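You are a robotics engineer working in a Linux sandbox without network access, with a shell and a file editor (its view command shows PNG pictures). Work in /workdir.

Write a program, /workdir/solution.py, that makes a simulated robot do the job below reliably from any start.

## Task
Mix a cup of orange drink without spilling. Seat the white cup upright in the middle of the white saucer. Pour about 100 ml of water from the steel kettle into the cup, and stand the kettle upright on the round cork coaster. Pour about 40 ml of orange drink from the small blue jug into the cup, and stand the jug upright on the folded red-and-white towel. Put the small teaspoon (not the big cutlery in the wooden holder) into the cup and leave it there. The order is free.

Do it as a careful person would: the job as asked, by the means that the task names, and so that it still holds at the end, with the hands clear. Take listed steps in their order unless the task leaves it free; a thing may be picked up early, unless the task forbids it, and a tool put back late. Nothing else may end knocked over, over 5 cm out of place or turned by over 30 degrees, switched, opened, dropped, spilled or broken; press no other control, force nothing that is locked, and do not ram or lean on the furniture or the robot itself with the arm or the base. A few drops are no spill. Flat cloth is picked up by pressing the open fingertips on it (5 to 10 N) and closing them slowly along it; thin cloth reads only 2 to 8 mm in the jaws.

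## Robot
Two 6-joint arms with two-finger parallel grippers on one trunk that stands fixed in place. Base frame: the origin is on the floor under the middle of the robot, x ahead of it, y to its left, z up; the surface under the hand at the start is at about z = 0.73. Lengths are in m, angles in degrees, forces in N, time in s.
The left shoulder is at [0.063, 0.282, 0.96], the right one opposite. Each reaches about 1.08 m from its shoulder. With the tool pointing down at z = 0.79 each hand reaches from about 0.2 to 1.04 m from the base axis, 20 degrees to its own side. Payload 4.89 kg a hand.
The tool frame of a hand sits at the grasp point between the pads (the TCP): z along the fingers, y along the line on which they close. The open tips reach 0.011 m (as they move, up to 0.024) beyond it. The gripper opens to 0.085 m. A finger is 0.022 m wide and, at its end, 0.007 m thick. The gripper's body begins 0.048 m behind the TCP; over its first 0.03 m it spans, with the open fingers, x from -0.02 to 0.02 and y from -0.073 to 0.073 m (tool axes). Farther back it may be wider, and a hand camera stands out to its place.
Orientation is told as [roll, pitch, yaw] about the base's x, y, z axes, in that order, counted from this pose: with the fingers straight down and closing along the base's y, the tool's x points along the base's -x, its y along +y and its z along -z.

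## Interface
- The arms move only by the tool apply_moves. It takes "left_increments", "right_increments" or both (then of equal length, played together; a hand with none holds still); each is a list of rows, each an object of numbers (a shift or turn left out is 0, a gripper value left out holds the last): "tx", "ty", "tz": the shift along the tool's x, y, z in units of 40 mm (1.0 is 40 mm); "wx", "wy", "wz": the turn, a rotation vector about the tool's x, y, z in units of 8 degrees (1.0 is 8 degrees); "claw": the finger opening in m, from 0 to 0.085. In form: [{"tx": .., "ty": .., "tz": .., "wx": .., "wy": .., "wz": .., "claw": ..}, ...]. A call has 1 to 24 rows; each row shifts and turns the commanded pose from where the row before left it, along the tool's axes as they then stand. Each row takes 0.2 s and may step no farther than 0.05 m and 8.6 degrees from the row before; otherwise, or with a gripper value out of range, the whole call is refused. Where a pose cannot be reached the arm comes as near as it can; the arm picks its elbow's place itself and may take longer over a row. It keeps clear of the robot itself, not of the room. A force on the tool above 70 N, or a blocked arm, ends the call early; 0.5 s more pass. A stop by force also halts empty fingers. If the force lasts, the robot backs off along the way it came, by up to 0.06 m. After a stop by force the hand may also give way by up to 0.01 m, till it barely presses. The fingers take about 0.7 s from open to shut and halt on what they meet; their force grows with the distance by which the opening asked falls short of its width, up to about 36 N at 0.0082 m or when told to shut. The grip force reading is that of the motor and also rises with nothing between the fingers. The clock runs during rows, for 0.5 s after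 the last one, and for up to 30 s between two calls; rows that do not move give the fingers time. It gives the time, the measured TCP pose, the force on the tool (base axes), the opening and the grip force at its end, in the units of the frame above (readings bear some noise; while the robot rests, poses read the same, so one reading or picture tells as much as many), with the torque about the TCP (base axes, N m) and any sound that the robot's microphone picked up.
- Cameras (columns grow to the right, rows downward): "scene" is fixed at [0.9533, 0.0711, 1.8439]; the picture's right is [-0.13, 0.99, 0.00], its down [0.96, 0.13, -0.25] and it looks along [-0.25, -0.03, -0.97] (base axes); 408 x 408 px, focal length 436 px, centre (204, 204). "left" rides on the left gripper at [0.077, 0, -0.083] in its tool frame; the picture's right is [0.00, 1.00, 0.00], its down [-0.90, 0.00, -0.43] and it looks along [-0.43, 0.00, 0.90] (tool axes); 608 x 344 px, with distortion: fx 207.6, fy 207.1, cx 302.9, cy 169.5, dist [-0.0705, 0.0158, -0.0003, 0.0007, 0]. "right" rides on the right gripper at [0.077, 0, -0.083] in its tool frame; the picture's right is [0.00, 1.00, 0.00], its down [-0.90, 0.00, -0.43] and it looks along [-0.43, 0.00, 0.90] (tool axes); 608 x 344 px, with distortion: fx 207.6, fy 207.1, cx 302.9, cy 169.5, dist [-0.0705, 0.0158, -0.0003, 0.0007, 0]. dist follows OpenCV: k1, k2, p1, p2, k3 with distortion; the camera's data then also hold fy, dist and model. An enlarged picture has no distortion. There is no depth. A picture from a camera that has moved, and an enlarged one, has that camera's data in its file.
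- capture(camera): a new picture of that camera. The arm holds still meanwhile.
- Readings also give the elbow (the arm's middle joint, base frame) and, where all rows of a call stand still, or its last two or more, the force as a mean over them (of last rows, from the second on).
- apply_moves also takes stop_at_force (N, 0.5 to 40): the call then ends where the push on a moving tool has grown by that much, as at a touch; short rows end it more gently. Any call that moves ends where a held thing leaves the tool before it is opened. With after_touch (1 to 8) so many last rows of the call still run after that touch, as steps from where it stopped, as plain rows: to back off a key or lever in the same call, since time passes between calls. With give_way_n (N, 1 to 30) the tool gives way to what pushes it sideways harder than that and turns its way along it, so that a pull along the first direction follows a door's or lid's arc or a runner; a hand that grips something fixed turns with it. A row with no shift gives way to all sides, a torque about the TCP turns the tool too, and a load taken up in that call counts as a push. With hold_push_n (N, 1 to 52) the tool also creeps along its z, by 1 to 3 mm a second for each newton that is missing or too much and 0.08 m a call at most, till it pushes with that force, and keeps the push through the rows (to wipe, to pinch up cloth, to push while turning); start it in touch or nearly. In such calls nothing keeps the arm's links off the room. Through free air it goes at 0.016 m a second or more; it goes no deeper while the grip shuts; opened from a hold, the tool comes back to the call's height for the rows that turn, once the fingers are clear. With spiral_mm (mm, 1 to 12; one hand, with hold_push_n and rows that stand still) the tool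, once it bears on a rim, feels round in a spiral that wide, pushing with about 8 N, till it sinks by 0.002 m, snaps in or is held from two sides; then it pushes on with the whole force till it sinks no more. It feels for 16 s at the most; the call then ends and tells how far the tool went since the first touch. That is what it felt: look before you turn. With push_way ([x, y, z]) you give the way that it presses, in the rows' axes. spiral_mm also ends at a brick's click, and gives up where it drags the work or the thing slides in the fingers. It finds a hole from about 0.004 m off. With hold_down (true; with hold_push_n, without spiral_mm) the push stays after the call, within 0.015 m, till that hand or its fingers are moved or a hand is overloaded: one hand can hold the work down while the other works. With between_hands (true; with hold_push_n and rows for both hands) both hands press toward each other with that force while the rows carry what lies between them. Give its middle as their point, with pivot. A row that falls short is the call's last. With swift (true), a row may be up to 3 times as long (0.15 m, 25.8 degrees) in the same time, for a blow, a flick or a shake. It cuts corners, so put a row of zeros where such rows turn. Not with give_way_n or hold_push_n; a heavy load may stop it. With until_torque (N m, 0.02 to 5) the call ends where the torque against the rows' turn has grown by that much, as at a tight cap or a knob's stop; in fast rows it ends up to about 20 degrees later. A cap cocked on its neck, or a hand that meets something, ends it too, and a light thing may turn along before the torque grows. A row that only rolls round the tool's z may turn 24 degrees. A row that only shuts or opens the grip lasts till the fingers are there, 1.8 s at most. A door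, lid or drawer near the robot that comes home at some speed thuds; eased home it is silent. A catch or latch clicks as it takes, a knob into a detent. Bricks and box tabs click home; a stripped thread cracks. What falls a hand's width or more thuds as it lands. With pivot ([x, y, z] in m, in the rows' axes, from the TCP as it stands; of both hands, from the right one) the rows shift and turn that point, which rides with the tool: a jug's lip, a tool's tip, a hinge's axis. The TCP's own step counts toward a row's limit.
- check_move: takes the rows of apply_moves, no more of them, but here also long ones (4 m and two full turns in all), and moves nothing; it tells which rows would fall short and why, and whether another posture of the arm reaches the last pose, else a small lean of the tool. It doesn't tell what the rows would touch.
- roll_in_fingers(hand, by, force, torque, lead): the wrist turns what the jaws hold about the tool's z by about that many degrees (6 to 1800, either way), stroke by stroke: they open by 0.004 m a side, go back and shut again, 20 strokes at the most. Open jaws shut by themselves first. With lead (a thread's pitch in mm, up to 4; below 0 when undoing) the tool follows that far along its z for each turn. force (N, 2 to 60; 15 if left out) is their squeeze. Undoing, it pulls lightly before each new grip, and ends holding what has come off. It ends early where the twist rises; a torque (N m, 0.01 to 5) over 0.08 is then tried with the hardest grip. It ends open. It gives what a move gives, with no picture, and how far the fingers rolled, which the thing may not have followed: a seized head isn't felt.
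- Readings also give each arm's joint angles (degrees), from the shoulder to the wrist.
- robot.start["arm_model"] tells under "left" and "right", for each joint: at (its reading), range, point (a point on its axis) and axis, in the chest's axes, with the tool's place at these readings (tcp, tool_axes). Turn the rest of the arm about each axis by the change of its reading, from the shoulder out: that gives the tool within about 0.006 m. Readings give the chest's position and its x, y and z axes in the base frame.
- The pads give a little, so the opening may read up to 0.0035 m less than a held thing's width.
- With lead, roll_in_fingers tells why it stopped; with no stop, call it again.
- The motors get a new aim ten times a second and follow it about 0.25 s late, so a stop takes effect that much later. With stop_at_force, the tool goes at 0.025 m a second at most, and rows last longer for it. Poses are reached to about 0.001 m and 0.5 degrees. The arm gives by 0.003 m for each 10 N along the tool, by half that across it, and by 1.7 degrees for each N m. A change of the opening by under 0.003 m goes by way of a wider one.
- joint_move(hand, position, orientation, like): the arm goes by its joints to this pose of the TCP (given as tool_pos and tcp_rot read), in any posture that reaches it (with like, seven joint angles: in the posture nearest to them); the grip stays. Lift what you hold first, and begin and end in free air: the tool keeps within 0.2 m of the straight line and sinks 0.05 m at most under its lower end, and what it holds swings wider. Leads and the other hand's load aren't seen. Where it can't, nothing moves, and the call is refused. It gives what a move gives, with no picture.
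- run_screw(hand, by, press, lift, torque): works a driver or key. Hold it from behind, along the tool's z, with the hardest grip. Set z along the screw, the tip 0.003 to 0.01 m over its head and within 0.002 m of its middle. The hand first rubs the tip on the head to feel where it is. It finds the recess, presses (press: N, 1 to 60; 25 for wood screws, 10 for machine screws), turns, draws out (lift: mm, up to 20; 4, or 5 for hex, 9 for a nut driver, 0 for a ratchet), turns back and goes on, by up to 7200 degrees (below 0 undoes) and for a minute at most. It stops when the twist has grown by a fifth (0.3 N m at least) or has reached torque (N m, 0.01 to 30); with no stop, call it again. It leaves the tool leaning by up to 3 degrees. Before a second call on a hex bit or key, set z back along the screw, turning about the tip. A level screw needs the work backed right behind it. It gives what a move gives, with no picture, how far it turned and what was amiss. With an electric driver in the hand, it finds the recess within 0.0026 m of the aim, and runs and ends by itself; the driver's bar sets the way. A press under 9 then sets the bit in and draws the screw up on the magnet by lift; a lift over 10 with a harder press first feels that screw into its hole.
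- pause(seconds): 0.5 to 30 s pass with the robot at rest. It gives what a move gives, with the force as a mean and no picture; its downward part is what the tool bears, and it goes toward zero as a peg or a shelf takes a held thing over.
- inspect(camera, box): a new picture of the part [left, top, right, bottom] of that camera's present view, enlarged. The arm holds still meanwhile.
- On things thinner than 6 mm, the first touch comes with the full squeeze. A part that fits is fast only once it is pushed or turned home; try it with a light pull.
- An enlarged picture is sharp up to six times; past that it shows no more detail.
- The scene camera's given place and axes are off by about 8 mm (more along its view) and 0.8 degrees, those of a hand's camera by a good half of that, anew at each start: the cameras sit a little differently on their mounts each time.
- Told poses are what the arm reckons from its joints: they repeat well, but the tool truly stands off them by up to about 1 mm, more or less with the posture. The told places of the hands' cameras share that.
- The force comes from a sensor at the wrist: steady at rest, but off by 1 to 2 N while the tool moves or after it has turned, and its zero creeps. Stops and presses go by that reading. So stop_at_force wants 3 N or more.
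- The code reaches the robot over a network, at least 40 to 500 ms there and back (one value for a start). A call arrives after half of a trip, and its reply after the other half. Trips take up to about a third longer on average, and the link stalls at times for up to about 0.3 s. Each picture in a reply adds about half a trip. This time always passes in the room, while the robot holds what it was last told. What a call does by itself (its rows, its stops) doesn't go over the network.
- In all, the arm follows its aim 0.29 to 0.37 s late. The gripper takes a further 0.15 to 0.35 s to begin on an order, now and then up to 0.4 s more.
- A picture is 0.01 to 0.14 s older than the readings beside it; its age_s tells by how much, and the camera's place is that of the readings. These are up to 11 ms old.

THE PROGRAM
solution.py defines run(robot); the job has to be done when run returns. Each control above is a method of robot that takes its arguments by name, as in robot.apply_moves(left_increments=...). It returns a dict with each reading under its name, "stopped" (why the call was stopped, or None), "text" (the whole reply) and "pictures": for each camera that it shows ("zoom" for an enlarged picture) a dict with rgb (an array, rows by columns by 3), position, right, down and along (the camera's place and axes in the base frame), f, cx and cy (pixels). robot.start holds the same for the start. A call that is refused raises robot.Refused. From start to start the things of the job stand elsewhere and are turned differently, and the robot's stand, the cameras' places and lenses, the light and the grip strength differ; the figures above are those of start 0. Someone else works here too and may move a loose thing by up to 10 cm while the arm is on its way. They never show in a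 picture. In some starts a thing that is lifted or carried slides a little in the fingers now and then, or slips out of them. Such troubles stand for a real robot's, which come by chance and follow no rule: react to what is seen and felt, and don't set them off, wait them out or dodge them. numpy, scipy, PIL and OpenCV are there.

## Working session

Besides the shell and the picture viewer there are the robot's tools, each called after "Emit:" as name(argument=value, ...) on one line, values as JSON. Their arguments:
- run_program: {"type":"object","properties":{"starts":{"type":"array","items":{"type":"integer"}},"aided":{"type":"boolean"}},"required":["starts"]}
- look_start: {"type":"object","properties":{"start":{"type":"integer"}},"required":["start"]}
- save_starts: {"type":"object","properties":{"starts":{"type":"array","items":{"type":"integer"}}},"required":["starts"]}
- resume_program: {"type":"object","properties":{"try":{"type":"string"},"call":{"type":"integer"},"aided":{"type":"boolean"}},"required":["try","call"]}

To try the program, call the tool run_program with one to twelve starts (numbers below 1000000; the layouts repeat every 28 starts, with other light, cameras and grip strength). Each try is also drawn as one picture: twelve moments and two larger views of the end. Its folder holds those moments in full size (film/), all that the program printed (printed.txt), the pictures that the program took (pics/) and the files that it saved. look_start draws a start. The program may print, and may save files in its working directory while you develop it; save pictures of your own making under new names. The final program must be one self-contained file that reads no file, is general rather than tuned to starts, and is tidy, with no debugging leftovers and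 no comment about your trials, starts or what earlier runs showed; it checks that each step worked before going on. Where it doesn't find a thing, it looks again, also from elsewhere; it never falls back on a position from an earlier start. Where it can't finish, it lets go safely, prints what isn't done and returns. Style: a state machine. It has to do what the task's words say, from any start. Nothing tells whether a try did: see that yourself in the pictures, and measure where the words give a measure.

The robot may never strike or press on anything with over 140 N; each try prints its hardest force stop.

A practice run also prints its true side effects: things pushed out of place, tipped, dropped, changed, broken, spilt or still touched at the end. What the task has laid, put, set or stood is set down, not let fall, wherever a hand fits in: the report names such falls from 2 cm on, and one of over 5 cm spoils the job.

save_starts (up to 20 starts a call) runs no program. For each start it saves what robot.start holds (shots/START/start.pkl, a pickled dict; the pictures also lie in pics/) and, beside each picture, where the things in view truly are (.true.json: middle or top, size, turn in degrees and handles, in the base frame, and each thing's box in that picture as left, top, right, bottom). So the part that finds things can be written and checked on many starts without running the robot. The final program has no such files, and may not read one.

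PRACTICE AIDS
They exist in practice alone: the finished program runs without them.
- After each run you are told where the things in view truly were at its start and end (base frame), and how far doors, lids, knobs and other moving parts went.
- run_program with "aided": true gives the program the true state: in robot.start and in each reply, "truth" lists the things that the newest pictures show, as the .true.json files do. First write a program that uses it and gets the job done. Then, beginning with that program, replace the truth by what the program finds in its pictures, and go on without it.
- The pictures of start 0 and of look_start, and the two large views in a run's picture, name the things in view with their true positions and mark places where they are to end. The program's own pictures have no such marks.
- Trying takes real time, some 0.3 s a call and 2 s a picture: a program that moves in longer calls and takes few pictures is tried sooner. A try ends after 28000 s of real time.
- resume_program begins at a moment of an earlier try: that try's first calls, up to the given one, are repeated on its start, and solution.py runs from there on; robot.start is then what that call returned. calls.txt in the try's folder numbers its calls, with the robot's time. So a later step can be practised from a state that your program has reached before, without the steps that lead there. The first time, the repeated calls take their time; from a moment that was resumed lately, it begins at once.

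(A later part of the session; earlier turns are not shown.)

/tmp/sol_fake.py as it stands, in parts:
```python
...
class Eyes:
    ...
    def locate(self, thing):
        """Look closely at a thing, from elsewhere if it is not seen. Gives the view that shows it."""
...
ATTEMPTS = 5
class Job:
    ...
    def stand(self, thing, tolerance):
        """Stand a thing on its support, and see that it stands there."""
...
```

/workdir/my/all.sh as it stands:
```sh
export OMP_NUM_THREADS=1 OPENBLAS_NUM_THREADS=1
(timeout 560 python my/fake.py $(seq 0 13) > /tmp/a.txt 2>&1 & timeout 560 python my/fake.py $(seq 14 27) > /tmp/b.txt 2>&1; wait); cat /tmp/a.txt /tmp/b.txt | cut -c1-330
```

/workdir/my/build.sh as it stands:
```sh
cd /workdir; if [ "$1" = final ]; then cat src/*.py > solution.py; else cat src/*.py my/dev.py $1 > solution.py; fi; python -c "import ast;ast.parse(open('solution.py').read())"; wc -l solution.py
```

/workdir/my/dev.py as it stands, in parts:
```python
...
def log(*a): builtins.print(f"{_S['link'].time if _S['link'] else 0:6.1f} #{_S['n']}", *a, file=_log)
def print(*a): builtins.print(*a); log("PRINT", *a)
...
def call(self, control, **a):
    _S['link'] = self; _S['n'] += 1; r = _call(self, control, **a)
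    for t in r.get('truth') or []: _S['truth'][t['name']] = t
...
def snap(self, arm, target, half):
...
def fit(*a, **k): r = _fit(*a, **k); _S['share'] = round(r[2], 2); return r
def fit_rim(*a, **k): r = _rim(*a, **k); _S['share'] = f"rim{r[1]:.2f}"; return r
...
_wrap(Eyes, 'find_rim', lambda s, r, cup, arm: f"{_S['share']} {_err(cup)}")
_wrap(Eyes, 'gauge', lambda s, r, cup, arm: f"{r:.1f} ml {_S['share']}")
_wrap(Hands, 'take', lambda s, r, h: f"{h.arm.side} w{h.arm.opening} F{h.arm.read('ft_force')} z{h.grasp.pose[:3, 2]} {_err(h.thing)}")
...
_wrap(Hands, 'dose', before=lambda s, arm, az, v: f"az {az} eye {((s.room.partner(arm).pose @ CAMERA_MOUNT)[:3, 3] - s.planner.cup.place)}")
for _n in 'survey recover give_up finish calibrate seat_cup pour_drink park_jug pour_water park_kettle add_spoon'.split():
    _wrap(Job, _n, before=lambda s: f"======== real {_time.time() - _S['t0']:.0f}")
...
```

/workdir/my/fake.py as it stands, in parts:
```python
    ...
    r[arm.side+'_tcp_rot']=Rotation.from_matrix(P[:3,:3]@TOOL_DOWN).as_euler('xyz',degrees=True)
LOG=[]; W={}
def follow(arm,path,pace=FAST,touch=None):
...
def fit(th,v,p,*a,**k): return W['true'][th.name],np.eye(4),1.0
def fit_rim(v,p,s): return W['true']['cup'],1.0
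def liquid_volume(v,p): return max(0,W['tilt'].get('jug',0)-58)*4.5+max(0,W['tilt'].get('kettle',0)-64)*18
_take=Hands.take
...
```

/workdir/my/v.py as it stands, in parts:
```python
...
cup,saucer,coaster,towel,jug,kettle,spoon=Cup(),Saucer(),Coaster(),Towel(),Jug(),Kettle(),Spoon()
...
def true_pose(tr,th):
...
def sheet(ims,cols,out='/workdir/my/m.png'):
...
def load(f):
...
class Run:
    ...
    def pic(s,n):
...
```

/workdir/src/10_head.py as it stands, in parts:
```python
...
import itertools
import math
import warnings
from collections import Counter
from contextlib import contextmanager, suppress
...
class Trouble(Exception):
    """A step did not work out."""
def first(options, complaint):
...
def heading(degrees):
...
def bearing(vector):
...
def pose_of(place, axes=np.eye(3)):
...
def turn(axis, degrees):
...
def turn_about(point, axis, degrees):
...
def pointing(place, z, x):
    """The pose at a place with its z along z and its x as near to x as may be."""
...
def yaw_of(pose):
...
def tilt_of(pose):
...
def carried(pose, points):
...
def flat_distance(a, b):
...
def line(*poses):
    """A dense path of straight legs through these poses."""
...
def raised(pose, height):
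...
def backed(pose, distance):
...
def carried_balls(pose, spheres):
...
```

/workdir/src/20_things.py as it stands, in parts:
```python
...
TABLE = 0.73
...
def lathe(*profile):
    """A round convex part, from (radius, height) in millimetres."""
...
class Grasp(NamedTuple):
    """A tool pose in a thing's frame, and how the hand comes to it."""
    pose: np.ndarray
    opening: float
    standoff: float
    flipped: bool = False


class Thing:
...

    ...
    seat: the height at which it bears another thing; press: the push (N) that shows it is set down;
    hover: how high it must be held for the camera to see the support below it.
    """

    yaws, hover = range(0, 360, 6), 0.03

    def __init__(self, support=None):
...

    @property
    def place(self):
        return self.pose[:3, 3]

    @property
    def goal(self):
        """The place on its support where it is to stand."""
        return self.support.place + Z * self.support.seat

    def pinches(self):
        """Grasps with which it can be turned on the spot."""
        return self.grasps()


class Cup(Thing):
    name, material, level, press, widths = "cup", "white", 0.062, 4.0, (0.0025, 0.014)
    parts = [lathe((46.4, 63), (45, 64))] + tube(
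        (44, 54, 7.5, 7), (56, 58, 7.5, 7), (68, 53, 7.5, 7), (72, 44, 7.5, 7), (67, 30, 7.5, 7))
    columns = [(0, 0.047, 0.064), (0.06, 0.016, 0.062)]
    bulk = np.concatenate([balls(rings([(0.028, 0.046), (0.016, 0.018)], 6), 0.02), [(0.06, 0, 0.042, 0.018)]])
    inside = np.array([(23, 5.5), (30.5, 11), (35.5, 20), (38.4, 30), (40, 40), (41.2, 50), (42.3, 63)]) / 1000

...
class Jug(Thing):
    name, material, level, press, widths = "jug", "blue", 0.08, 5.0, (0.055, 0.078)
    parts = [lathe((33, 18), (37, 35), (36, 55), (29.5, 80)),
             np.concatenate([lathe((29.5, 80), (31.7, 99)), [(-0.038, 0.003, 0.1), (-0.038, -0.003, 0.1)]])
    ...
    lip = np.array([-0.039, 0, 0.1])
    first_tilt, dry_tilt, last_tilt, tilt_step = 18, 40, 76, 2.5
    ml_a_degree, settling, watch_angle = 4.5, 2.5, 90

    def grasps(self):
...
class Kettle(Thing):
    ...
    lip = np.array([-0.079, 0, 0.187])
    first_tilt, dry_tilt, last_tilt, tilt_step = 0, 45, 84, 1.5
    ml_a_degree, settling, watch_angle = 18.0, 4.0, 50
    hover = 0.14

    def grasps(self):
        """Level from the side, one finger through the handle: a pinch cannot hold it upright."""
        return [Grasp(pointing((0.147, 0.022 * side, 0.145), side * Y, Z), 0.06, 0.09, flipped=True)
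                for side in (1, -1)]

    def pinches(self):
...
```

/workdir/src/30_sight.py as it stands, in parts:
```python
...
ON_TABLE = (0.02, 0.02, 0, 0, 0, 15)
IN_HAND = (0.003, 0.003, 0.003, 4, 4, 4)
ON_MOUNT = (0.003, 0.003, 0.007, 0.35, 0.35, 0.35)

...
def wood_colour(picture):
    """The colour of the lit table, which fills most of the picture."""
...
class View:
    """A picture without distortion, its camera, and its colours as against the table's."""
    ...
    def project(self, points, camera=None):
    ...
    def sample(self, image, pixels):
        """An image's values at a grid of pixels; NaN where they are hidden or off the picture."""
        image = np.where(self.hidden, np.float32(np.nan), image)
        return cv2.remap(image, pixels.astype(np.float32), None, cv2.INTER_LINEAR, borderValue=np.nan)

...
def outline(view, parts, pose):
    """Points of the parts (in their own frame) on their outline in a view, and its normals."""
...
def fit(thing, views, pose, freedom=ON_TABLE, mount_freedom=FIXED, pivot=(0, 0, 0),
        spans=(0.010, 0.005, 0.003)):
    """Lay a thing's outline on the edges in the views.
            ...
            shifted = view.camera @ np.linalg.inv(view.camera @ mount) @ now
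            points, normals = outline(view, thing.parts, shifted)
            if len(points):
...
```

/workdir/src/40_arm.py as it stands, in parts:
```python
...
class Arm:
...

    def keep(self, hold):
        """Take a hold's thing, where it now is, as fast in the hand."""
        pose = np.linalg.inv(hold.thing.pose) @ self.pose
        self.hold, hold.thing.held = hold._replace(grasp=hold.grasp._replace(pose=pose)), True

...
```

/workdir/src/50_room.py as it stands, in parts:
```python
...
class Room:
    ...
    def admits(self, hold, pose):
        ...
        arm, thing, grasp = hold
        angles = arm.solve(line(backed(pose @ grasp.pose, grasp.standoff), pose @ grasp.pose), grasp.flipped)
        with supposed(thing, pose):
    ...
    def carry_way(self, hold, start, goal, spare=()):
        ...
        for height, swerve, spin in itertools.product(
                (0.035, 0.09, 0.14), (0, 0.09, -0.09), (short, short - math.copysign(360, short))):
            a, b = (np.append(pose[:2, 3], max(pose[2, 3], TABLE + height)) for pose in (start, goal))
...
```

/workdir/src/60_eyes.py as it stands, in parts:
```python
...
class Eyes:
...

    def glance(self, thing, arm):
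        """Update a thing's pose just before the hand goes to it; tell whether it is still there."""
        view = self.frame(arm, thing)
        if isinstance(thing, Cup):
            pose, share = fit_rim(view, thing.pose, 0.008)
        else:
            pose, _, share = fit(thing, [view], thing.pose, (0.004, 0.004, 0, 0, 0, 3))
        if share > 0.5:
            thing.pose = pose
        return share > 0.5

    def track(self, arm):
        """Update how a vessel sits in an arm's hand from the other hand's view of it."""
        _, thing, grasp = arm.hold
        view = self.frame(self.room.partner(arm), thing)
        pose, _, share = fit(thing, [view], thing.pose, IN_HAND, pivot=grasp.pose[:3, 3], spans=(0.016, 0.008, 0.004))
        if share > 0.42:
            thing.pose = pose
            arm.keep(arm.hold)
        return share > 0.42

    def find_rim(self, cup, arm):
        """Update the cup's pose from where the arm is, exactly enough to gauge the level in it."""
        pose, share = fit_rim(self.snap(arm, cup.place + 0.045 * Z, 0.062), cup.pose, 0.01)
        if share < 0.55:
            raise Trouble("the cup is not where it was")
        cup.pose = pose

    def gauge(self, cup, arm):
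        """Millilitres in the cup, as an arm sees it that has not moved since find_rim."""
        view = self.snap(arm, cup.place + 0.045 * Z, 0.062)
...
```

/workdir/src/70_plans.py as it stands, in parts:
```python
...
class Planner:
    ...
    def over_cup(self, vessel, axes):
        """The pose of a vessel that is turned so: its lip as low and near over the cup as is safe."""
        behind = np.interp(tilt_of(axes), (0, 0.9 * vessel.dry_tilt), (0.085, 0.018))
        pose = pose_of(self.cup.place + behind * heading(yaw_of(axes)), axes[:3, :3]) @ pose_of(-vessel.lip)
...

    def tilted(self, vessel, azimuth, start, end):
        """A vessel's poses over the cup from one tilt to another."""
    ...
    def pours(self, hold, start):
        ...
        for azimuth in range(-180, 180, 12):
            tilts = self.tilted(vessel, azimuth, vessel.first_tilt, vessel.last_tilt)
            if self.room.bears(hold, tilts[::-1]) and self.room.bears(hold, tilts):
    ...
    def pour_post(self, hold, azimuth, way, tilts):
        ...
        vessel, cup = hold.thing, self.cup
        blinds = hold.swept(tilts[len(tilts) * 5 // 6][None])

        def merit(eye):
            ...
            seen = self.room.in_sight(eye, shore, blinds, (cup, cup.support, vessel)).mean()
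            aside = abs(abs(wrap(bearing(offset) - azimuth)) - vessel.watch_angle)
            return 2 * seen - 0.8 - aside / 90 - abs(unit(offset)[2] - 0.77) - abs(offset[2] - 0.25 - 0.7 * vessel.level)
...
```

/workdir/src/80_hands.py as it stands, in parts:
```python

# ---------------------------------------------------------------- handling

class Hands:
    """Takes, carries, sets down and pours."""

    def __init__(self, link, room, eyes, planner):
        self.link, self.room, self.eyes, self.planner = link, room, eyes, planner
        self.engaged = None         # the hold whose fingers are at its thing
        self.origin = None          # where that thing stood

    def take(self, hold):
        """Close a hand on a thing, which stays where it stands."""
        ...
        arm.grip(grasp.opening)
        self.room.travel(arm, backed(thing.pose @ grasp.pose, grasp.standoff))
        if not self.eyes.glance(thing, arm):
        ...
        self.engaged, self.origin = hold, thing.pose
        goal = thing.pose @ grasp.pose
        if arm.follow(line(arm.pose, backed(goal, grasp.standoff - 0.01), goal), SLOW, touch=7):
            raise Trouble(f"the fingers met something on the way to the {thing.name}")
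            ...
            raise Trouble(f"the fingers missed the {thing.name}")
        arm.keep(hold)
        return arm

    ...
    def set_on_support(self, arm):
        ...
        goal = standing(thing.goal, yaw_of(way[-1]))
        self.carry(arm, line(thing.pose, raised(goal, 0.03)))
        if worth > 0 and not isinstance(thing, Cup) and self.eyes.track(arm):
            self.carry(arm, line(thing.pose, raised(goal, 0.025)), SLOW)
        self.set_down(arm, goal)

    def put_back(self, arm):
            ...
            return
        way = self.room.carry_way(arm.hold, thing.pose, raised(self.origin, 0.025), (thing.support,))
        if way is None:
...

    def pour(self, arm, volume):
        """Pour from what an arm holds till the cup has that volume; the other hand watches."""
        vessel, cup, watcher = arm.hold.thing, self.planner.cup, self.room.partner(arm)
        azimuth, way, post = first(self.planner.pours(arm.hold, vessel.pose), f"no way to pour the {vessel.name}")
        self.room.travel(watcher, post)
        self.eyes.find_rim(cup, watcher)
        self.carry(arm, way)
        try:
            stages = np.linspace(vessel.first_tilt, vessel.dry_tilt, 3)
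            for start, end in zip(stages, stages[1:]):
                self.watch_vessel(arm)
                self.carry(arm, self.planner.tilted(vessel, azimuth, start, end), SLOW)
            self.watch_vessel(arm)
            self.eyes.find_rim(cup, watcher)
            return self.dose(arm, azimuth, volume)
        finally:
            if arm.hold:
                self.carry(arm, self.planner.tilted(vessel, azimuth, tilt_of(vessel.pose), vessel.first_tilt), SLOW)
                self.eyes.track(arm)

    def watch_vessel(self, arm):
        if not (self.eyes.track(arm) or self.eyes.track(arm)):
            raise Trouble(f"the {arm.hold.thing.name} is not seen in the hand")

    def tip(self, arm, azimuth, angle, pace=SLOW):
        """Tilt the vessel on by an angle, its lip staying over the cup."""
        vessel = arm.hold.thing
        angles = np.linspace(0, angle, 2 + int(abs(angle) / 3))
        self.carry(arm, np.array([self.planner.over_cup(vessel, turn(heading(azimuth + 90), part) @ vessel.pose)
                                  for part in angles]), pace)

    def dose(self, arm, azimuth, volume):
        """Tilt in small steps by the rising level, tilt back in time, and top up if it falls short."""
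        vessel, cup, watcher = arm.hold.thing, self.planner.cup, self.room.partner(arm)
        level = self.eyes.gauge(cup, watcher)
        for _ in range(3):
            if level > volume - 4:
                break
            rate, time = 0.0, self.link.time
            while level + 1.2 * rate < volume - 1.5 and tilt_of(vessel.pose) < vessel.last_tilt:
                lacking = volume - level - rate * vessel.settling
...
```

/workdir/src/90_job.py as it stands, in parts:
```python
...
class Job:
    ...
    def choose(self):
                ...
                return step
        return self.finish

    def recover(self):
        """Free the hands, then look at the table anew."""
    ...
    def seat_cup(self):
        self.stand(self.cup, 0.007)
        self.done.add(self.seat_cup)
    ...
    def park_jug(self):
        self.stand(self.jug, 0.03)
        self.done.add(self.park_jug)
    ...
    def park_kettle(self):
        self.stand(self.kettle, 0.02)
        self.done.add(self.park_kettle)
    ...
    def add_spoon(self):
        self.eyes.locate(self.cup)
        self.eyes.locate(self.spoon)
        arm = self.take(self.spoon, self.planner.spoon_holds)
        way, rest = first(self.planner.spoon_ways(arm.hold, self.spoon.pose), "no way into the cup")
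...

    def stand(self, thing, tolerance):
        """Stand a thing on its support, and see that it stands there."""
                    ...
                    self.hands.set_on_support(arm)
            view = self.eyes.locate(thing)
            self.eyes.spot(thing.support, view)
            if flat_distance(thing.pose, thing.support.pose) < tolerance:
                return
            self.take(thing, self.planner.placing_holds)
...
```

View /workdir/my/m.png

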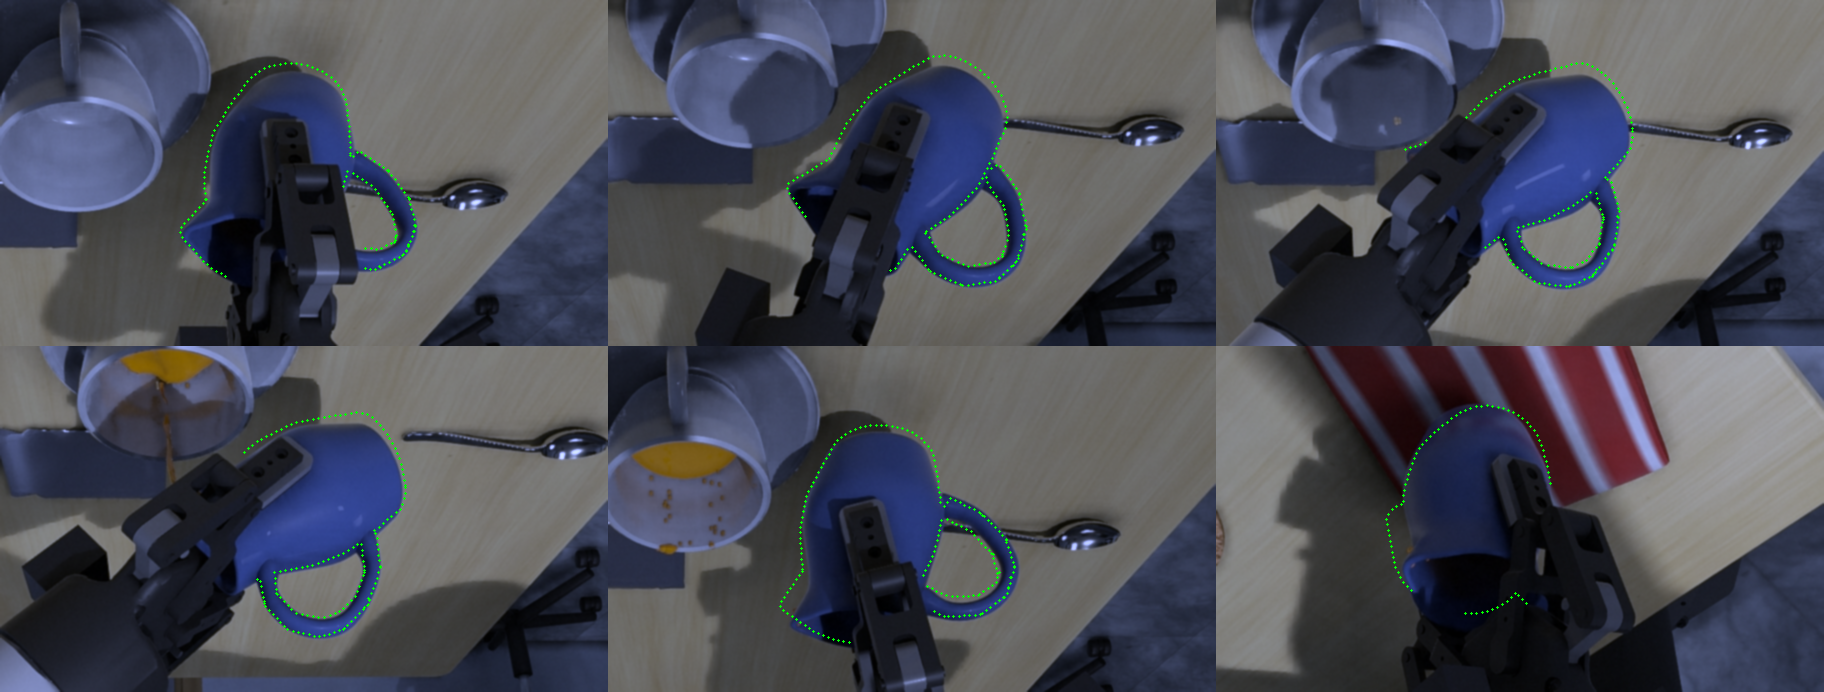

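```bash
cd /workdir; python - <<'E'
import re
def sub(f,a,b,cnt=1):
    s=open(f).read(); assert a in s,(f,a); open(f,'w').write(s.replace(a,b,cnt))
def cut(f,a,b,new):
    s=open(f).read(); i=s.index(a); j=s.index(b,i) if b else len(s); open(f,'w').write(s[:i]+new+s[j:])
f='src/10_head.py'
sub(f,"import math\n","import math\nimport time\n")
f='src/20_things.py'
sub(f,'''    """A tool pose in a thing's frame, and how the hand comes to it."""
    pose: np.ndarray
    opening: float
    standoff: float
    flipped: bool = False
''','''    """A tool pose in the frame of a thing that it carries, and how the hand comes to it.

    sag is how far the tool must turn about its z, once shut, before the thing follows.
    """
    pose: np.ndarray
    opening: float
    standoff: float
    flipped: bool = False
    sag: float = 0.0

    def approach(self, pose):
        """Where the open hand waits, and where it shuts, with the thing at a pose."""
        shut = pose @ self.pose @ turn(Z, -self.sag)
        return backed(shut, self.standoff), shut
''')
sub(f,'''    hover: how high it must be held for the camera to see the support below it.
    """

    yaws, hover = range(0, 360, 6), 0.03
''','''    lift: how high it is carried; hover: how high it is held to see the support below it;
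    play: how it may shift and turn in the fingers.
    """

    yaws, lift, hover = range(0, 360, 6), 0.035, 0.035
''')
sub(f,'''    def pinches(self):
        """Grasps with which it can be turned on the spot."""
        return self.grasps()
''','''    @property
    def near_parts(self):
        """The parts by which it is known from close by."""
        return self.parts

    def pinches(self):
        """Grasps with which it can be turned on the spot."""
        return self.grasps()


class Pouring(NamedTuple):
    """The tilts of a pour, and how it is led."""
    first: float        # at which the vessel comes to the cup
    dry: float          # up to which surely nothing runs
    flowing: float      # near which it begins to run
    last: float         # beyond which too much would run
    reach: float        # that the hand must be able to give, with the play in the grip
    step: float         # by which it is tilted between two looks
    top_rate: float     # millilitres a second at which it is tilted no further
    watch_angle: float  # between the stream and the best line of sight
''')
sub(f,"parts = [lathe((33, 18), (37, 35), (36, 55), (29.5, 80)),","parts = [lathe((26, 0), (33.5, 18), (37, 35), (36, 55), (29.5, 80)),")
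sub(f,'''    first_tilt, dry_tilt, last_tilt, tilt_step = 18, 40, 76, 2.5
    ml_a_degree, settling, watch_angle = 4.5, 2.5, 90
''','''    play = (0.003, 0.0005, 0.003, 0.5, 4, 0.5)
    pouring = Pouring(first=18, dry=46, flowing=57, last=72, reach=74, step=2.3, top_rate=12, watch_angle=90)
''')
sub(f,'''    first_tilt, dry_tilt, last_tilt, tilt_step = 0, 45, 84, 1.5
    ml_a_degree, settling, watch_angle = 18.0, 4.0, 50
    hover = 0.14

    def grasps(self):
        """Level from the side, one finger through the handle: a pinch cannot hold it upright."""
        return [Grasp(pointing((0.147, 0.022 * side, 0.145), side * Y, Z), 0.06, 0.09, flipped=True)
                for side in (1, -1)]
''','''    play = (0.003, 0.003, 0.003, 4, 4, 4)
    pouring = Pouring(first=20, dry=48, flowing=64, last=73, reach=90, step=1.1, top_rate=18, watch_angle=50)
    lift, hover = 0.06, 0.14
    near_parts = parts[1:]

    def grasps(self):
        """Level from the side, one finger through the handle: a pinch cannot hold it upright."""
        return [Grasp(pointing((0.147, 0.022 * side, 0.145), side * Y, Z) @ turn(Z, 8 * side),
                      0.06, 0.09, flipped=True, sag=8 * side) for side in (1, -1)]
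''')
f='src/30_sight.py'
sub(f,"IN_HAND = (0.003, 0.003, 0.003, 4, 4, 4)\n","NEARBY = (0.004, 0.004, 0, 0, 0, 0)\n")
sub(f,"        spans=(0.010, 0.005, 0.003)):","        spans=(0.010, 0.005, 0.003), parts=None):")
sub(f,"outline(view, thing.parts, shifted)","outline(view, parts or thing.parts, shifted)")
cut(f,"def liquid_volume",None,'''def liquid_volume(view, pose, least):
    """Millilitres in the cup, from the line at which its far wall changes tint; None if there is none.

    The drink is much redder than the wall; thinned with water it is faintly bluer.
    """
    heights = np.arange(Cup.inside[0, 1], 0.059, 0.0002)
    radii = np.interp(heights, Cup.inside[:, 1], Cup.inside[:, 0])
    volumes = np.cumsum(np.pi * radii ** 2) * 0.0002 * 1e6
    eye = carried(np.linalg.inv(pose), view.camera[:3, 3])
    around = heading(bearing(-eye) + np.arange(-70, 71, 2.0))
    shore = around * radii[:, None, None] + Z * heights[:, None, None]
    tint = np.clip(view.redness - view.blueness, -0.9, 0.5)
    steps = np.mean([view.sample(tint, view.project(carried(pose, shore - offset * around)))
                     - view.sample(tint, view.project(carried(pose, shore + offset * around)))
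                     for offset in (0.0005, 0.0011, 0.0017, 0.0023)], axis=0)
    seen = in_plain_sight(eye, shore - 0.002 * around) & np.isfinite(steps) & (volumes[:, None] >= least)
    steps = np.array([np.median(row[ok]) if ok.sum() >= 15 else 0.0 for row, ok in zip(steps, seen)])
    if steps.max() < 0.15:
        steps = -steps * (volumes > 20)
    if steps.max() < 0.02:
        return None
    crest = np.maximum(steps - 0.8 * steps.max(), 0) * (np.abs(heights - heights[steps.argmax()]) < 0.002)
    return float(crest @ volumes / crest.sum())
''')
f='src/40_arm.py'
sub(f,'''    def keep(self, hold):
        """Take a hold's thing, where it now is, as fast in the hand."""
        pose = np.linalg.inv(hold.thing.pose) @ self.pose
''','''    def keep(self, hold, sag=0.0):
        """Take a hold's thing, where it now is, as fast in the hand."""
        pose = np.linalg.inv(hold.thing.pose) @ self.pose @ turn(Z, sag)
''')
f='src/50_room.py'
sub(f,"arm.solve(line(backed(pose @ grasp.pose, grasp.standoff), pose @ grasp.pose), grasp.flipped)","arm.solve(line(*grasp.approach(pose), pose @ grasp.pose), grasp.flipped)")
sub(f,"(0.035, 0.09, 0.14), (0, 0.09","(hold.thing.lift, 0.1, 0.14), (0, 0.09")
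f='src/60_eyes.py'
cut(f,"    def glance","    def find_rim",'''    def glance(self, thing, arm):
        """Update a thing's pose just before the hand goes to it; tell whether it is still there."""
        view = self.frame(arm, thing)
        if isinstance(thing, Cup):
            pose, share = fit_rim(view, thing.pose, 0.008)
        else:
            pose, _, share = fit(thing, [view], thing.pose, NEARBY, parts=thing.near_parts)
        there = share > (0.33 if isinstance(thing, Kettle) else 0.45) and flat_distance(pose, thing.pose) < 0.009
        if there:
            thing.pose = pose
        return there

    def track(self, arm):
        """Update how a vessel sits in an arm's hand from the other hand's view; tell whether it is seen."""
        _, thing, grasp = arm.hold
        view, pivot = self.frame(self.room.partner(arm), thing), grasp.pose[:3, 3]
        best, best_pose = 0.55, None
        for slip in (0, -7, 7, -14, 14):
            pose, _, share = fit(thing, [view], thing.pose @ turn_about(pivot, Y, slip), thing.play,
                                 pivot=pivot, spans=(0.016, 0.008, 0.004))
            if share > best:
                best, best_pose = share + 0.04, pose
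            if best > 0.68:
                break
        if best_pose is not None:
            thing.pose = best_pose
            arm.keep(arm.hold)
        return best_pose is not None

''')
cut(f,"    def gauge",None,'''    def gauge(self, cup, arm, known):
        """Millilitres in the cup, which had the known amount; None if its level is lost from sight."""
        view = self.snap(arm, cup.place + 0.045 * Z, 0.062)
        if fit_rim(view, cup.pose, 0.0012)[1] < 0.45:
            raise Trouble("the cup has moved")
        volume = liquid_volume(view, cup.pose, known - 20)
        return known if volume is None and known < 8 else volume
''')
f='src/70_plans.py'
cut(f,"        behind = np.interp","    def tilted",'''        tilt, pouring = tilt_of(axes), vessel.pouring
        behind = np.interp(tilt, (0, 0.85 * pouring.dry), (0.085, 0.018))
        floor = TABLE + np.interp(tilt, (pouring.first, pouring.dry), (vessel.lift - 0.02, 0.01))
        pose = pose_of(self.cup.place + behind * heading(yaw_of(axes)), axes[:3, :3]) @ pose_of(-vessel.lip)
        spheres = carried_balls(pose, vessel.bulk)
        lifts = np.arange(0.085, 0.3, 0.002)
        lifted = spheres + lifts[:, None, None] * [0, 0, 1, 0]
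        others = [thing for thing in self.room.things if thing not in (self.cup, self.cup.support)]
        clear = np.minimum(self.room.gaps(lifted, others), lifted[..., 2] - lifted[..., 3] - floor).min(1)
        return raised(pose, lifts[np.argmax(clear > 0.015)])

''')
sub(f,"vessel.first_tilt, vessel.last_tilt)","vessel.pouring.first, vessel.pouring.reach)")
sub(f,"vessel.watch_angle","vessel.pouring.watch_angle")
sub(f,"tilts[len(tilts) * 5 // 6][None]","tilts[len(tilts) * 3 // 4][None]")
f='src/80_hands.py'
sub(f,"\n# ---------------------------------------------------------------- handling\n","\n# ---------------------------------------------------------------- handling\n\nRUN_ON = 1.2        # seconds from a picture of the level till a stream that is cut off has ended\n\n")
sub(f,'''        self.origin = None          # where that thing stood
''','''        self.origin = None          # where that thing stood
        self.misses = 0             # looks in a row that did not show the vessel in the hand
''')
sub(f,"backed(thing.pose @ grasp.pose, grasp.standoff))","grasp.approach(thing.pose)[0])")
sub(f,"        goal = thing.pose @ grasp.pose\n","        goal = grasp.approach(thing.pose)[1]\n")
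sub(f,"        arm.keep(hold)\n","        arm.keep(hold, grasp.sag)\n")
sub(f,'''        self.carry(arm, line(thing.pose, raised(goal, 0.03)))
        if worth > 0 and not isinstance(thing, Cup) and self.eyes.track(arm):
            self.carry(arm, line(thing.pose, raised(goal, 0.025)), SLOW)
''','''        self.carry(arm, line(thing.pose, raised(goal, 0.8 * thing.lift)))
        if worth > 0 and not isinstance(thing, Cup) and self.eyes.track(arm):
            self.carry(arm, line(thing.pose, raised(goal, 0.025)), SLOW)
''')
sub(f,"raised(self.origin, 0.025), (thing.support,))","raised(self.origin, 0.8 * thing.lift), (thing.support,))")
cut(f,"    def pour(",None,'''    def pour(self, arm, volume):
        """Pour from what an arm holds till the cup has that volume; the other hand watches."""
        vessel, cup, watcher = arm.hold.thing, self.planner.cup, self.room.partner(arm)
        azimuth, way, post = first(self.planner.pours(arm.hold, vessel.pose), f"no way to pour the {vessel.name}")
        self.room.travel(watcher, post)
        self.eyes.find_rim(cup, watcher)
        self.carry(arm, way)
        stages, self.misses = np.linspace(vessel.pouring.first, vessel.pouring.dry, 3), 0
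        try:
            for tilt in stages[1:]:
                self.watch(arm)
                arm.follow(self.planner.tilted(vessel, azimuth, tilt_of(vessel.pose), tilt) @ arm.hold.grasp.pose, SLOW)
            self.watch(arm)
            self.eyes.find_rim(cup, watcher)
            return self.dose(arm, azimuth, volume)
        finally:
            for tilt in stages[::-1]:
                if arm.hold and tilt < tilt_of(vessel.pose):
                    poses = self.planner.tilted(vessel, azimuth, tilt_of(vessel.pose), tilt)
                    arm.follow(raised(poses, 0.012) @ arm.hold.grasp.pose, SLOW)
                    self.eyes.track(arm)

    def watch(self, arm):
        self.misses = 0 if self.eyes.track(arm) else self.misses + 1
        if self.misses > 3:
            raise Trouble(f"the {arm.hold.thing.name} is not seen in the hand")

    def tip(self, arm, azimuth, angle, pace=SLOW):
        """Tilt the vessel on by an angle, its lip staying over the cup."""
        _, vessel, grasp = arm.hold
        arm.follow(np.array([self.planner.over_cup(vessel, turn(heading(azimuth + 90), part) @ vessel.pose)
                             for part in np.linspace(0, angle, 2 + int(abs(angle) / 3))]) @ grasp.pose, pace)

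    def level(self, arm, known):
        """The millilitres in the cup once they have come to rest."""
        for _ in range(3):
            self.link.call("pause", seconds=2.0)
            level = self.eyes.gauge(self.planner.cup, self.room.partner(arm), known)
            if level is not None:
                return level
        raise Trouble("the level in the cup cannot be seen")

    def dose(self, arm, azimuth, volume):
        """Let the vessel run, cut the stream off, and top up if it falls short. Gives what the cup has."""
        vessel = arm.hold.thing
        level, flowing = self.level(arm, 0.0), vessel.pouring.flowing
        for _ in range(4):
            if level > 0.96 * volume - 2.5:
                break
            level = self.let_run(arm, azimuth, level, volume, flowing)
            flowing = tilt_of(vessel.pose)
            self.tip(arm, azimuth, -8, CAREFUL)
            level = self.level(arm, level)
        return level

    def let_run(self, arm, azimuth, level, volume, flowing):
        """Tilt on in steps, led by the rising level, till it is time to cut the stream off."""
        vessel, pouring = arm.hold.thing, arm.hold.thing.pouring
        rate, then = 0.0, self.link.time
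        while tilt_of(vessel.pose) < pouring.last:
            ease = max(0.1, 1 - rate / pouring.top_rate) * min(1.0, 2.0 - 1.6 * level / volume)
            haste = 0.35 * max(0.0, flowing - 3 - tilt_of(vessel.pose))
            self.tip(arm, azimuth, min(5.0, pouring.step * max(ease, 0.05) + haste))
            self.watch(arm)
            seen = self.eyes.gauge(self.planner.cup, self.room.partner(arm), level)
            if seen is None:
                break
            lapse, then = self.link.time - then, self.link.time
            rate, level = max(0.0, (seen - level) / lapse), seen
            wait = (volume - level) / max(rate, 0.1) - RUN_ON
            if wait < lapse:
                time.sleep(max(0.0, wait))
                break
        return level
''')
f='my/dev.py'
sub(f,"lambda s, r, cup, arm: f\"{r:.1f} ml {_S['share']}\")","lambda s, r, cup, arm, k: f\"{r if r is None else round(r, 1)} ml {_S['share']}\")")
sub(f,"    _S['link'] = self; _S['n'] += 1;","    if _time.time() - _S['t0'] > _S.get('limit', 3300): raise RuntimeError('real time limit')\n    _S['link'] = self; _S['n'] += 1;")
sub('my/fake.py',"def liquid_volume(v,p): return max(0,W['tilt'].get('jug',0)-58)*4.5+max(0,W['tilt'].get('kettle',0)-64)*18","def liquid_volume(v,p,l): return max(0,W['tilt'].get('jug',0)-58)*4.5+max(0,W['tilt'].get('kettle',0)-64)*25")
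sub('my/fake.py',"LOG=[]; W={}","LOG=[]; W={}; time.sleep=lambda s:None")
E
cat > my/t_w4.py <<'E'
exec(open('/workdir/my/v.py').read())
R=Run('016_start5'); k=0; out=[]
for n in [78,96,99,102,105,108,111,127,130,226]+list(range(292,332,3)):
    v=R.view(n); t=time.time(); r=liquid_volume(v,v.m['poses']['cup'][0],0); out.append(f"{n}:{r if r is None else round(r,1)}")
print(*out,time.time()-t)
for run,ns in (('008_start22','p0 p2 p3 q3 p4 q4 p5 q5 p6 q6 p7 q7 p8 q8 full'),('012_start1','q56 p59 q59 p62 q62 p65 q65 full')):
  out=[]
  for i,n in enumerate(ns.split()):
    d=pickle.load(open(f'runs/{run}/{n}.pkl','rb'))
    tr={t['name']:t for t in d['truth']}
    if i==0: wood=wood_colour(d['pic'])
    v=View(d['pic'],np.eye(4),wood); P=raised(true_pose(tr,cup),tr['cup']['centre'][2]-0.032-TABLE); Q,s=fit_rim(v,P,0.012)
    r=liquid_volume(v,Q,0); out.append(f"{n}:{r if r is None else round(r,1)}")
  print(*out)
for n in (220,222,224,315,351,373,477):
    v=R.view(n); T=v.m['true']['kettle']; g=v.m['grasps']['right'][:3,3]; out=[]
    for slip in (0,-4,4,-7,7,-10,10,-14,14):
        t=time.time(); p,_,s=fit(kettle,[v],T@turn_about(g,Y,slip),kettle.play,pivot=g,spans=(0.016,0.008,0.004))
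        out.append(f"{s:.2f}/{np.linalg.norm(carried(p,kettle.lip)-carried(T,kettle.lip))*1000:.0f}")
    print(n,round(tilt_of(T)),*out,round(time.time()-t,2))
sheet([R.pic(n)['rgb'] for n in (489,503)],2)
E
python my/t_w4.py
```

```text
78:None 96:None 99:None 102:None 105:17.0 108:27.8 111:34.8 127:41.2 130:39.9 226:37.6 292:37.6 295:37.9 298:33.3 301:35.1 304:42.8 307:50.3 310:104.7 313:138.6 316:161.9 319:178.9 322:192.7 325:228.7 328:None 331:None 0.022884607315063477
p0:None p2:None p3:None q3:None p4:None q4:None p5:None q5:None p6:None q6:None p7:None q7:82.4 p8:106.3 q8:147.3 full:155.9
q56:None p59:None q59:3.7 p62:7.2 q62:23.0 p65:25.8 q65:36.1 full:41.7
220 8 0.70/2 0.46/14 0.69/2 0.45/14 0.46/40 0.38/44 0.42/55 0.36/63 0.48/85 0.07
222 27 0.75/6 0.41/11 0.77/7 0.41/18 0.38/35 0.32/44 0.38/36 0.29/37 0.37/76 0.1
224 46 0.77/5 0.80/4 0.77/4 0.79/5 0.80/5 0.40/17 0.31/53 0.41/17 0.31/44 0.12
315 70 0.74/3 0.75/3 0.74/3 0.77/3 0.73/3 0.50/10 0.54/26 0.48/21 0.22/45 0.2
351 84 0.68/2 0.67/2 0.70/2 0.52/7 0.70/2 0.37/44 0.50/18 0.29/42 0.26/33 0.16
373 9 0.68/2 0.42/17 0.70/2 0.44/10 0.46/35 0.43/16 0.44/66 0.34/49 0.50/51 0.1
477 4 0.64/3 0.63/2 0.64/3 0.61/1 0.64/3 0.34/72 0.64/3 0.30/50 0.27/28 0.23
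```

View /workdir/my/m.png

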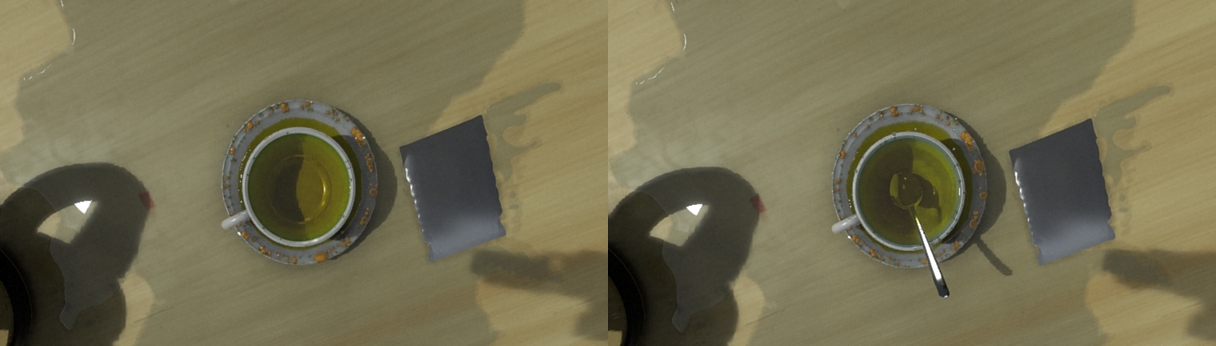

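```bash
cd /workdir; cat > my/ed.py <<'E'
def sub(f,a,b,cnt=1):
    f=_f(f); s=open(f).read(); assert a in s,(f,a); open(f,'w').write(s.replace(a,b,cnt))
def cut(f,a,b,new):
    f=_f(f); s=open(f).read(); i=s.index(a); j=s.index(b,i) if b else len(s); open(f,'w').write(s[:i]+new+s[j:])
def add(f,new): open(_f(f),'a').write(new)
def _f(f):
    import glob
    return glob.glob(f'/workdir/src/{f}_*.py')[0] if isinstance(f,int) else '/workdir/'+f
E
python - <<'E'
exec(open('/workdir/my/ed.py').read())
sub(60,"best, best_pose = 0.55, None\n        for slip in (0, -7, 7, -14, 14):","best, best_pose = 0.56, None\n        for slip in (0, -5, 5, -10, 10, -15, 15):")
add(30,'''

def handle_shows(before, after, pose):
    """Whether a handle leans over the cup's rim in the second of two like views, and not in the first."""
    slope = np.linspace(0, 0.026, 14)[:, None, None]
    points = carried(pose, heading(np.arange(0, 360, 1.5)) * (0.048 + slope) + Z * (0.068 + slope))
    change = np.abs(np.subtract(*(view.sample(np.log(view.colour + 0.05), view.project(points))
                                  for view in (before, after)))).max(-1)
    streaks = np.median(np.nan_to_num(change), axis=0)
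    return (streaks - np.maximum(np.roll(streaks, 10), np.roll(streaks, -10))).max() > 0.12
''')
sub(30,"image = np.where(self.hidden, np.float32(np.nan), image)\n        return cv2.remap(image, pixels.astype(np.float32), None, cv2.INTER_LINEAR, borderValue=np.nan)",
 "image = np.where(self.hidden.T, np.float32(np.nan), image.T).T.copy()\n        return cv2.remap(image, pixels.astype(np.float32), None, cv2.INTER_LINEAR, borderValue=(np.nan,) * 3)")
sub(30,"image = np.where(self.hidden.T, np.float32(np.nan), image.T).T.copy()","image = image.copy()\n        image[self.hidden > 0] = np.nan")
sub(20,'''    play: how it may shift and turn in the fingers.''','''    play: how it may shift and turn in the fingers; leeway: how far off its support's middle it may stand.''')
sub(20,'''"cup", "white", 0.062, 4.0, (0.0025, 0.014)\n''','''"cup", "white", 0.062, 4.0, (0.0025, 0.014)\n    leeway = 0.007\n''')
sub(20,'''    play = (0.003, 0.0005, 0.003, 0.5, 4, 0.5)''','''    play, leeway = (0.003, 0.0005, 0.003, 0.5, 4, 0.5), 0.03''')
sub(20,'''    play = (0.003, 0.003, 0.003, 4, 4, 4)''','''    play, leeway = (0.003, 0.003, 0.003, 4, 4, 4), 0.022''')
sub(90,"self.stand(self.cup, 0.007)","self.stand(self.cup)")
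sub(90,"self.stand(self.jug, 0.03)","self.stand(self.jug)")
sub(90,"self.stand(self.kettle, 0.02)","self.stand(self.kettle)")
sub(90,"def stand(self, thing, tolerance):","def stands(self, thing):\n        \"\"\"Look whether a thing stands in the middle of its support.\"\"\"\n        self.eyes.spot(thing.support, self.eyes.locate(thing))\n        return flat_distance(thing.pose, thing.support.pose) < thing.leeway\n\n    def stand(self, thing):")
sub(90,'''            view = self.eyes.locate(thing)
            self.eyes.spot(thing.support, view)
            if flat_distance(thing.pose, thing.support.pose) < tolerance:
''','''            if self.stands(thing):
''')
sub(90,'''        return self.finish

    def recover''','''        return self.verify if self.attempts[self.verify] < ATTEMPTS else self.finish

    def verify(self):
        """Look once more whether each thing still stands where it was put."""
        for step, thing in ((self.seat_cup, self.cup), (self.park_kettle, self.kettle), (self.park_jug, self.jug)):
            if step in self.done and not self.stands(thing):
                self.done.remove(step)
                raise Trouble(f"the {thing.name} is off the {thing.support.name}")
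        return self.finish

    def recover''')
sub(90,'''        self.eyes.locate(self.cup)
        self.eyes.locate(self.spoon)
''','''        before = self.eyes.locate(self.cup)
        self.eyes.locate(self.spoon)
''')
sub(90,'''        self.eyes.locate(self.cup)
        self.done.add(self.add_spoon)''','''        if not handle_shows(before, self.eyes.locate(self.cup), self.cup.pose):
            raise Trouble("the teaspoon is not seen in the cup")
        self.done.add(self.add_spoon)''')
sub('my/fake.py',"def fit_rim(v,p,s)","def handle_shows(a,b,p): return True\ndef fit_rim(v,p,s)")
sub('my/dev.py',"'survey recover","'survey verify recover")
E
cat > my/t.py <<'E'
exec(open('/workdir/my/v.py').read())
R=Run('016_start5'); a,b=R.view(489),R.view(503); P=b.m['poses']['cup'][0]
src=open('/workdir/src/30_sight.py').read(); exec(src[src.index('def handle_shows'):].replace('> 0.12',''))
print(handle_shows(a,b,P),handle_shows(R.view(60),a,P))
E
python my/t.py; cat my/all.sh; python my/fake.py 5 0; bash my/build.sh
```

```text
1.1167868 0.0903196
export OMP_NUM_THREADS=1 OPENBLAS_NUM_THREADS=1
(timeout 560 python my/fake.py $(seq 0 13) > /tmp/a.txt 2>&1 & timeout 560 python my/fake.py $(seq 14 27) > /tmp/b.txt 2>&1; wait); cat /tmp/a.txt /tmp/b.txt | cut -c1-330
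5: cpu 24 sim 426 pics 115 | cup l; jug l y24 -3,-0,-10; az0 eye-90/44/0.34; kettle r y110 0,-10,0; az0 eye60/36/0.39; teaspoon l
0: cpu 10 sim 465 pics 117 | cup l; jug l y82 -3,-0,-10; az-132 eye42/44/0.34; kettle r y-12 5,2,-8; kettle r y-57 0,10,0; az108 eye57/36/0.39; teaspoon l
1756 solution.py
```

```bash
cd /workdir; sed -i 's/\.max() > 0\.12$/.max() > 0.2/' src/30_sight.py; bash my/build.sh; (export OMP_NUM_THREADS=1 OPENBLAS_NUM_THREADS=1; nohup python my/fake.py $(seq 0 27) > /tmp/a.txt 2>&1 &)
```

```text
1756 solution.py
```

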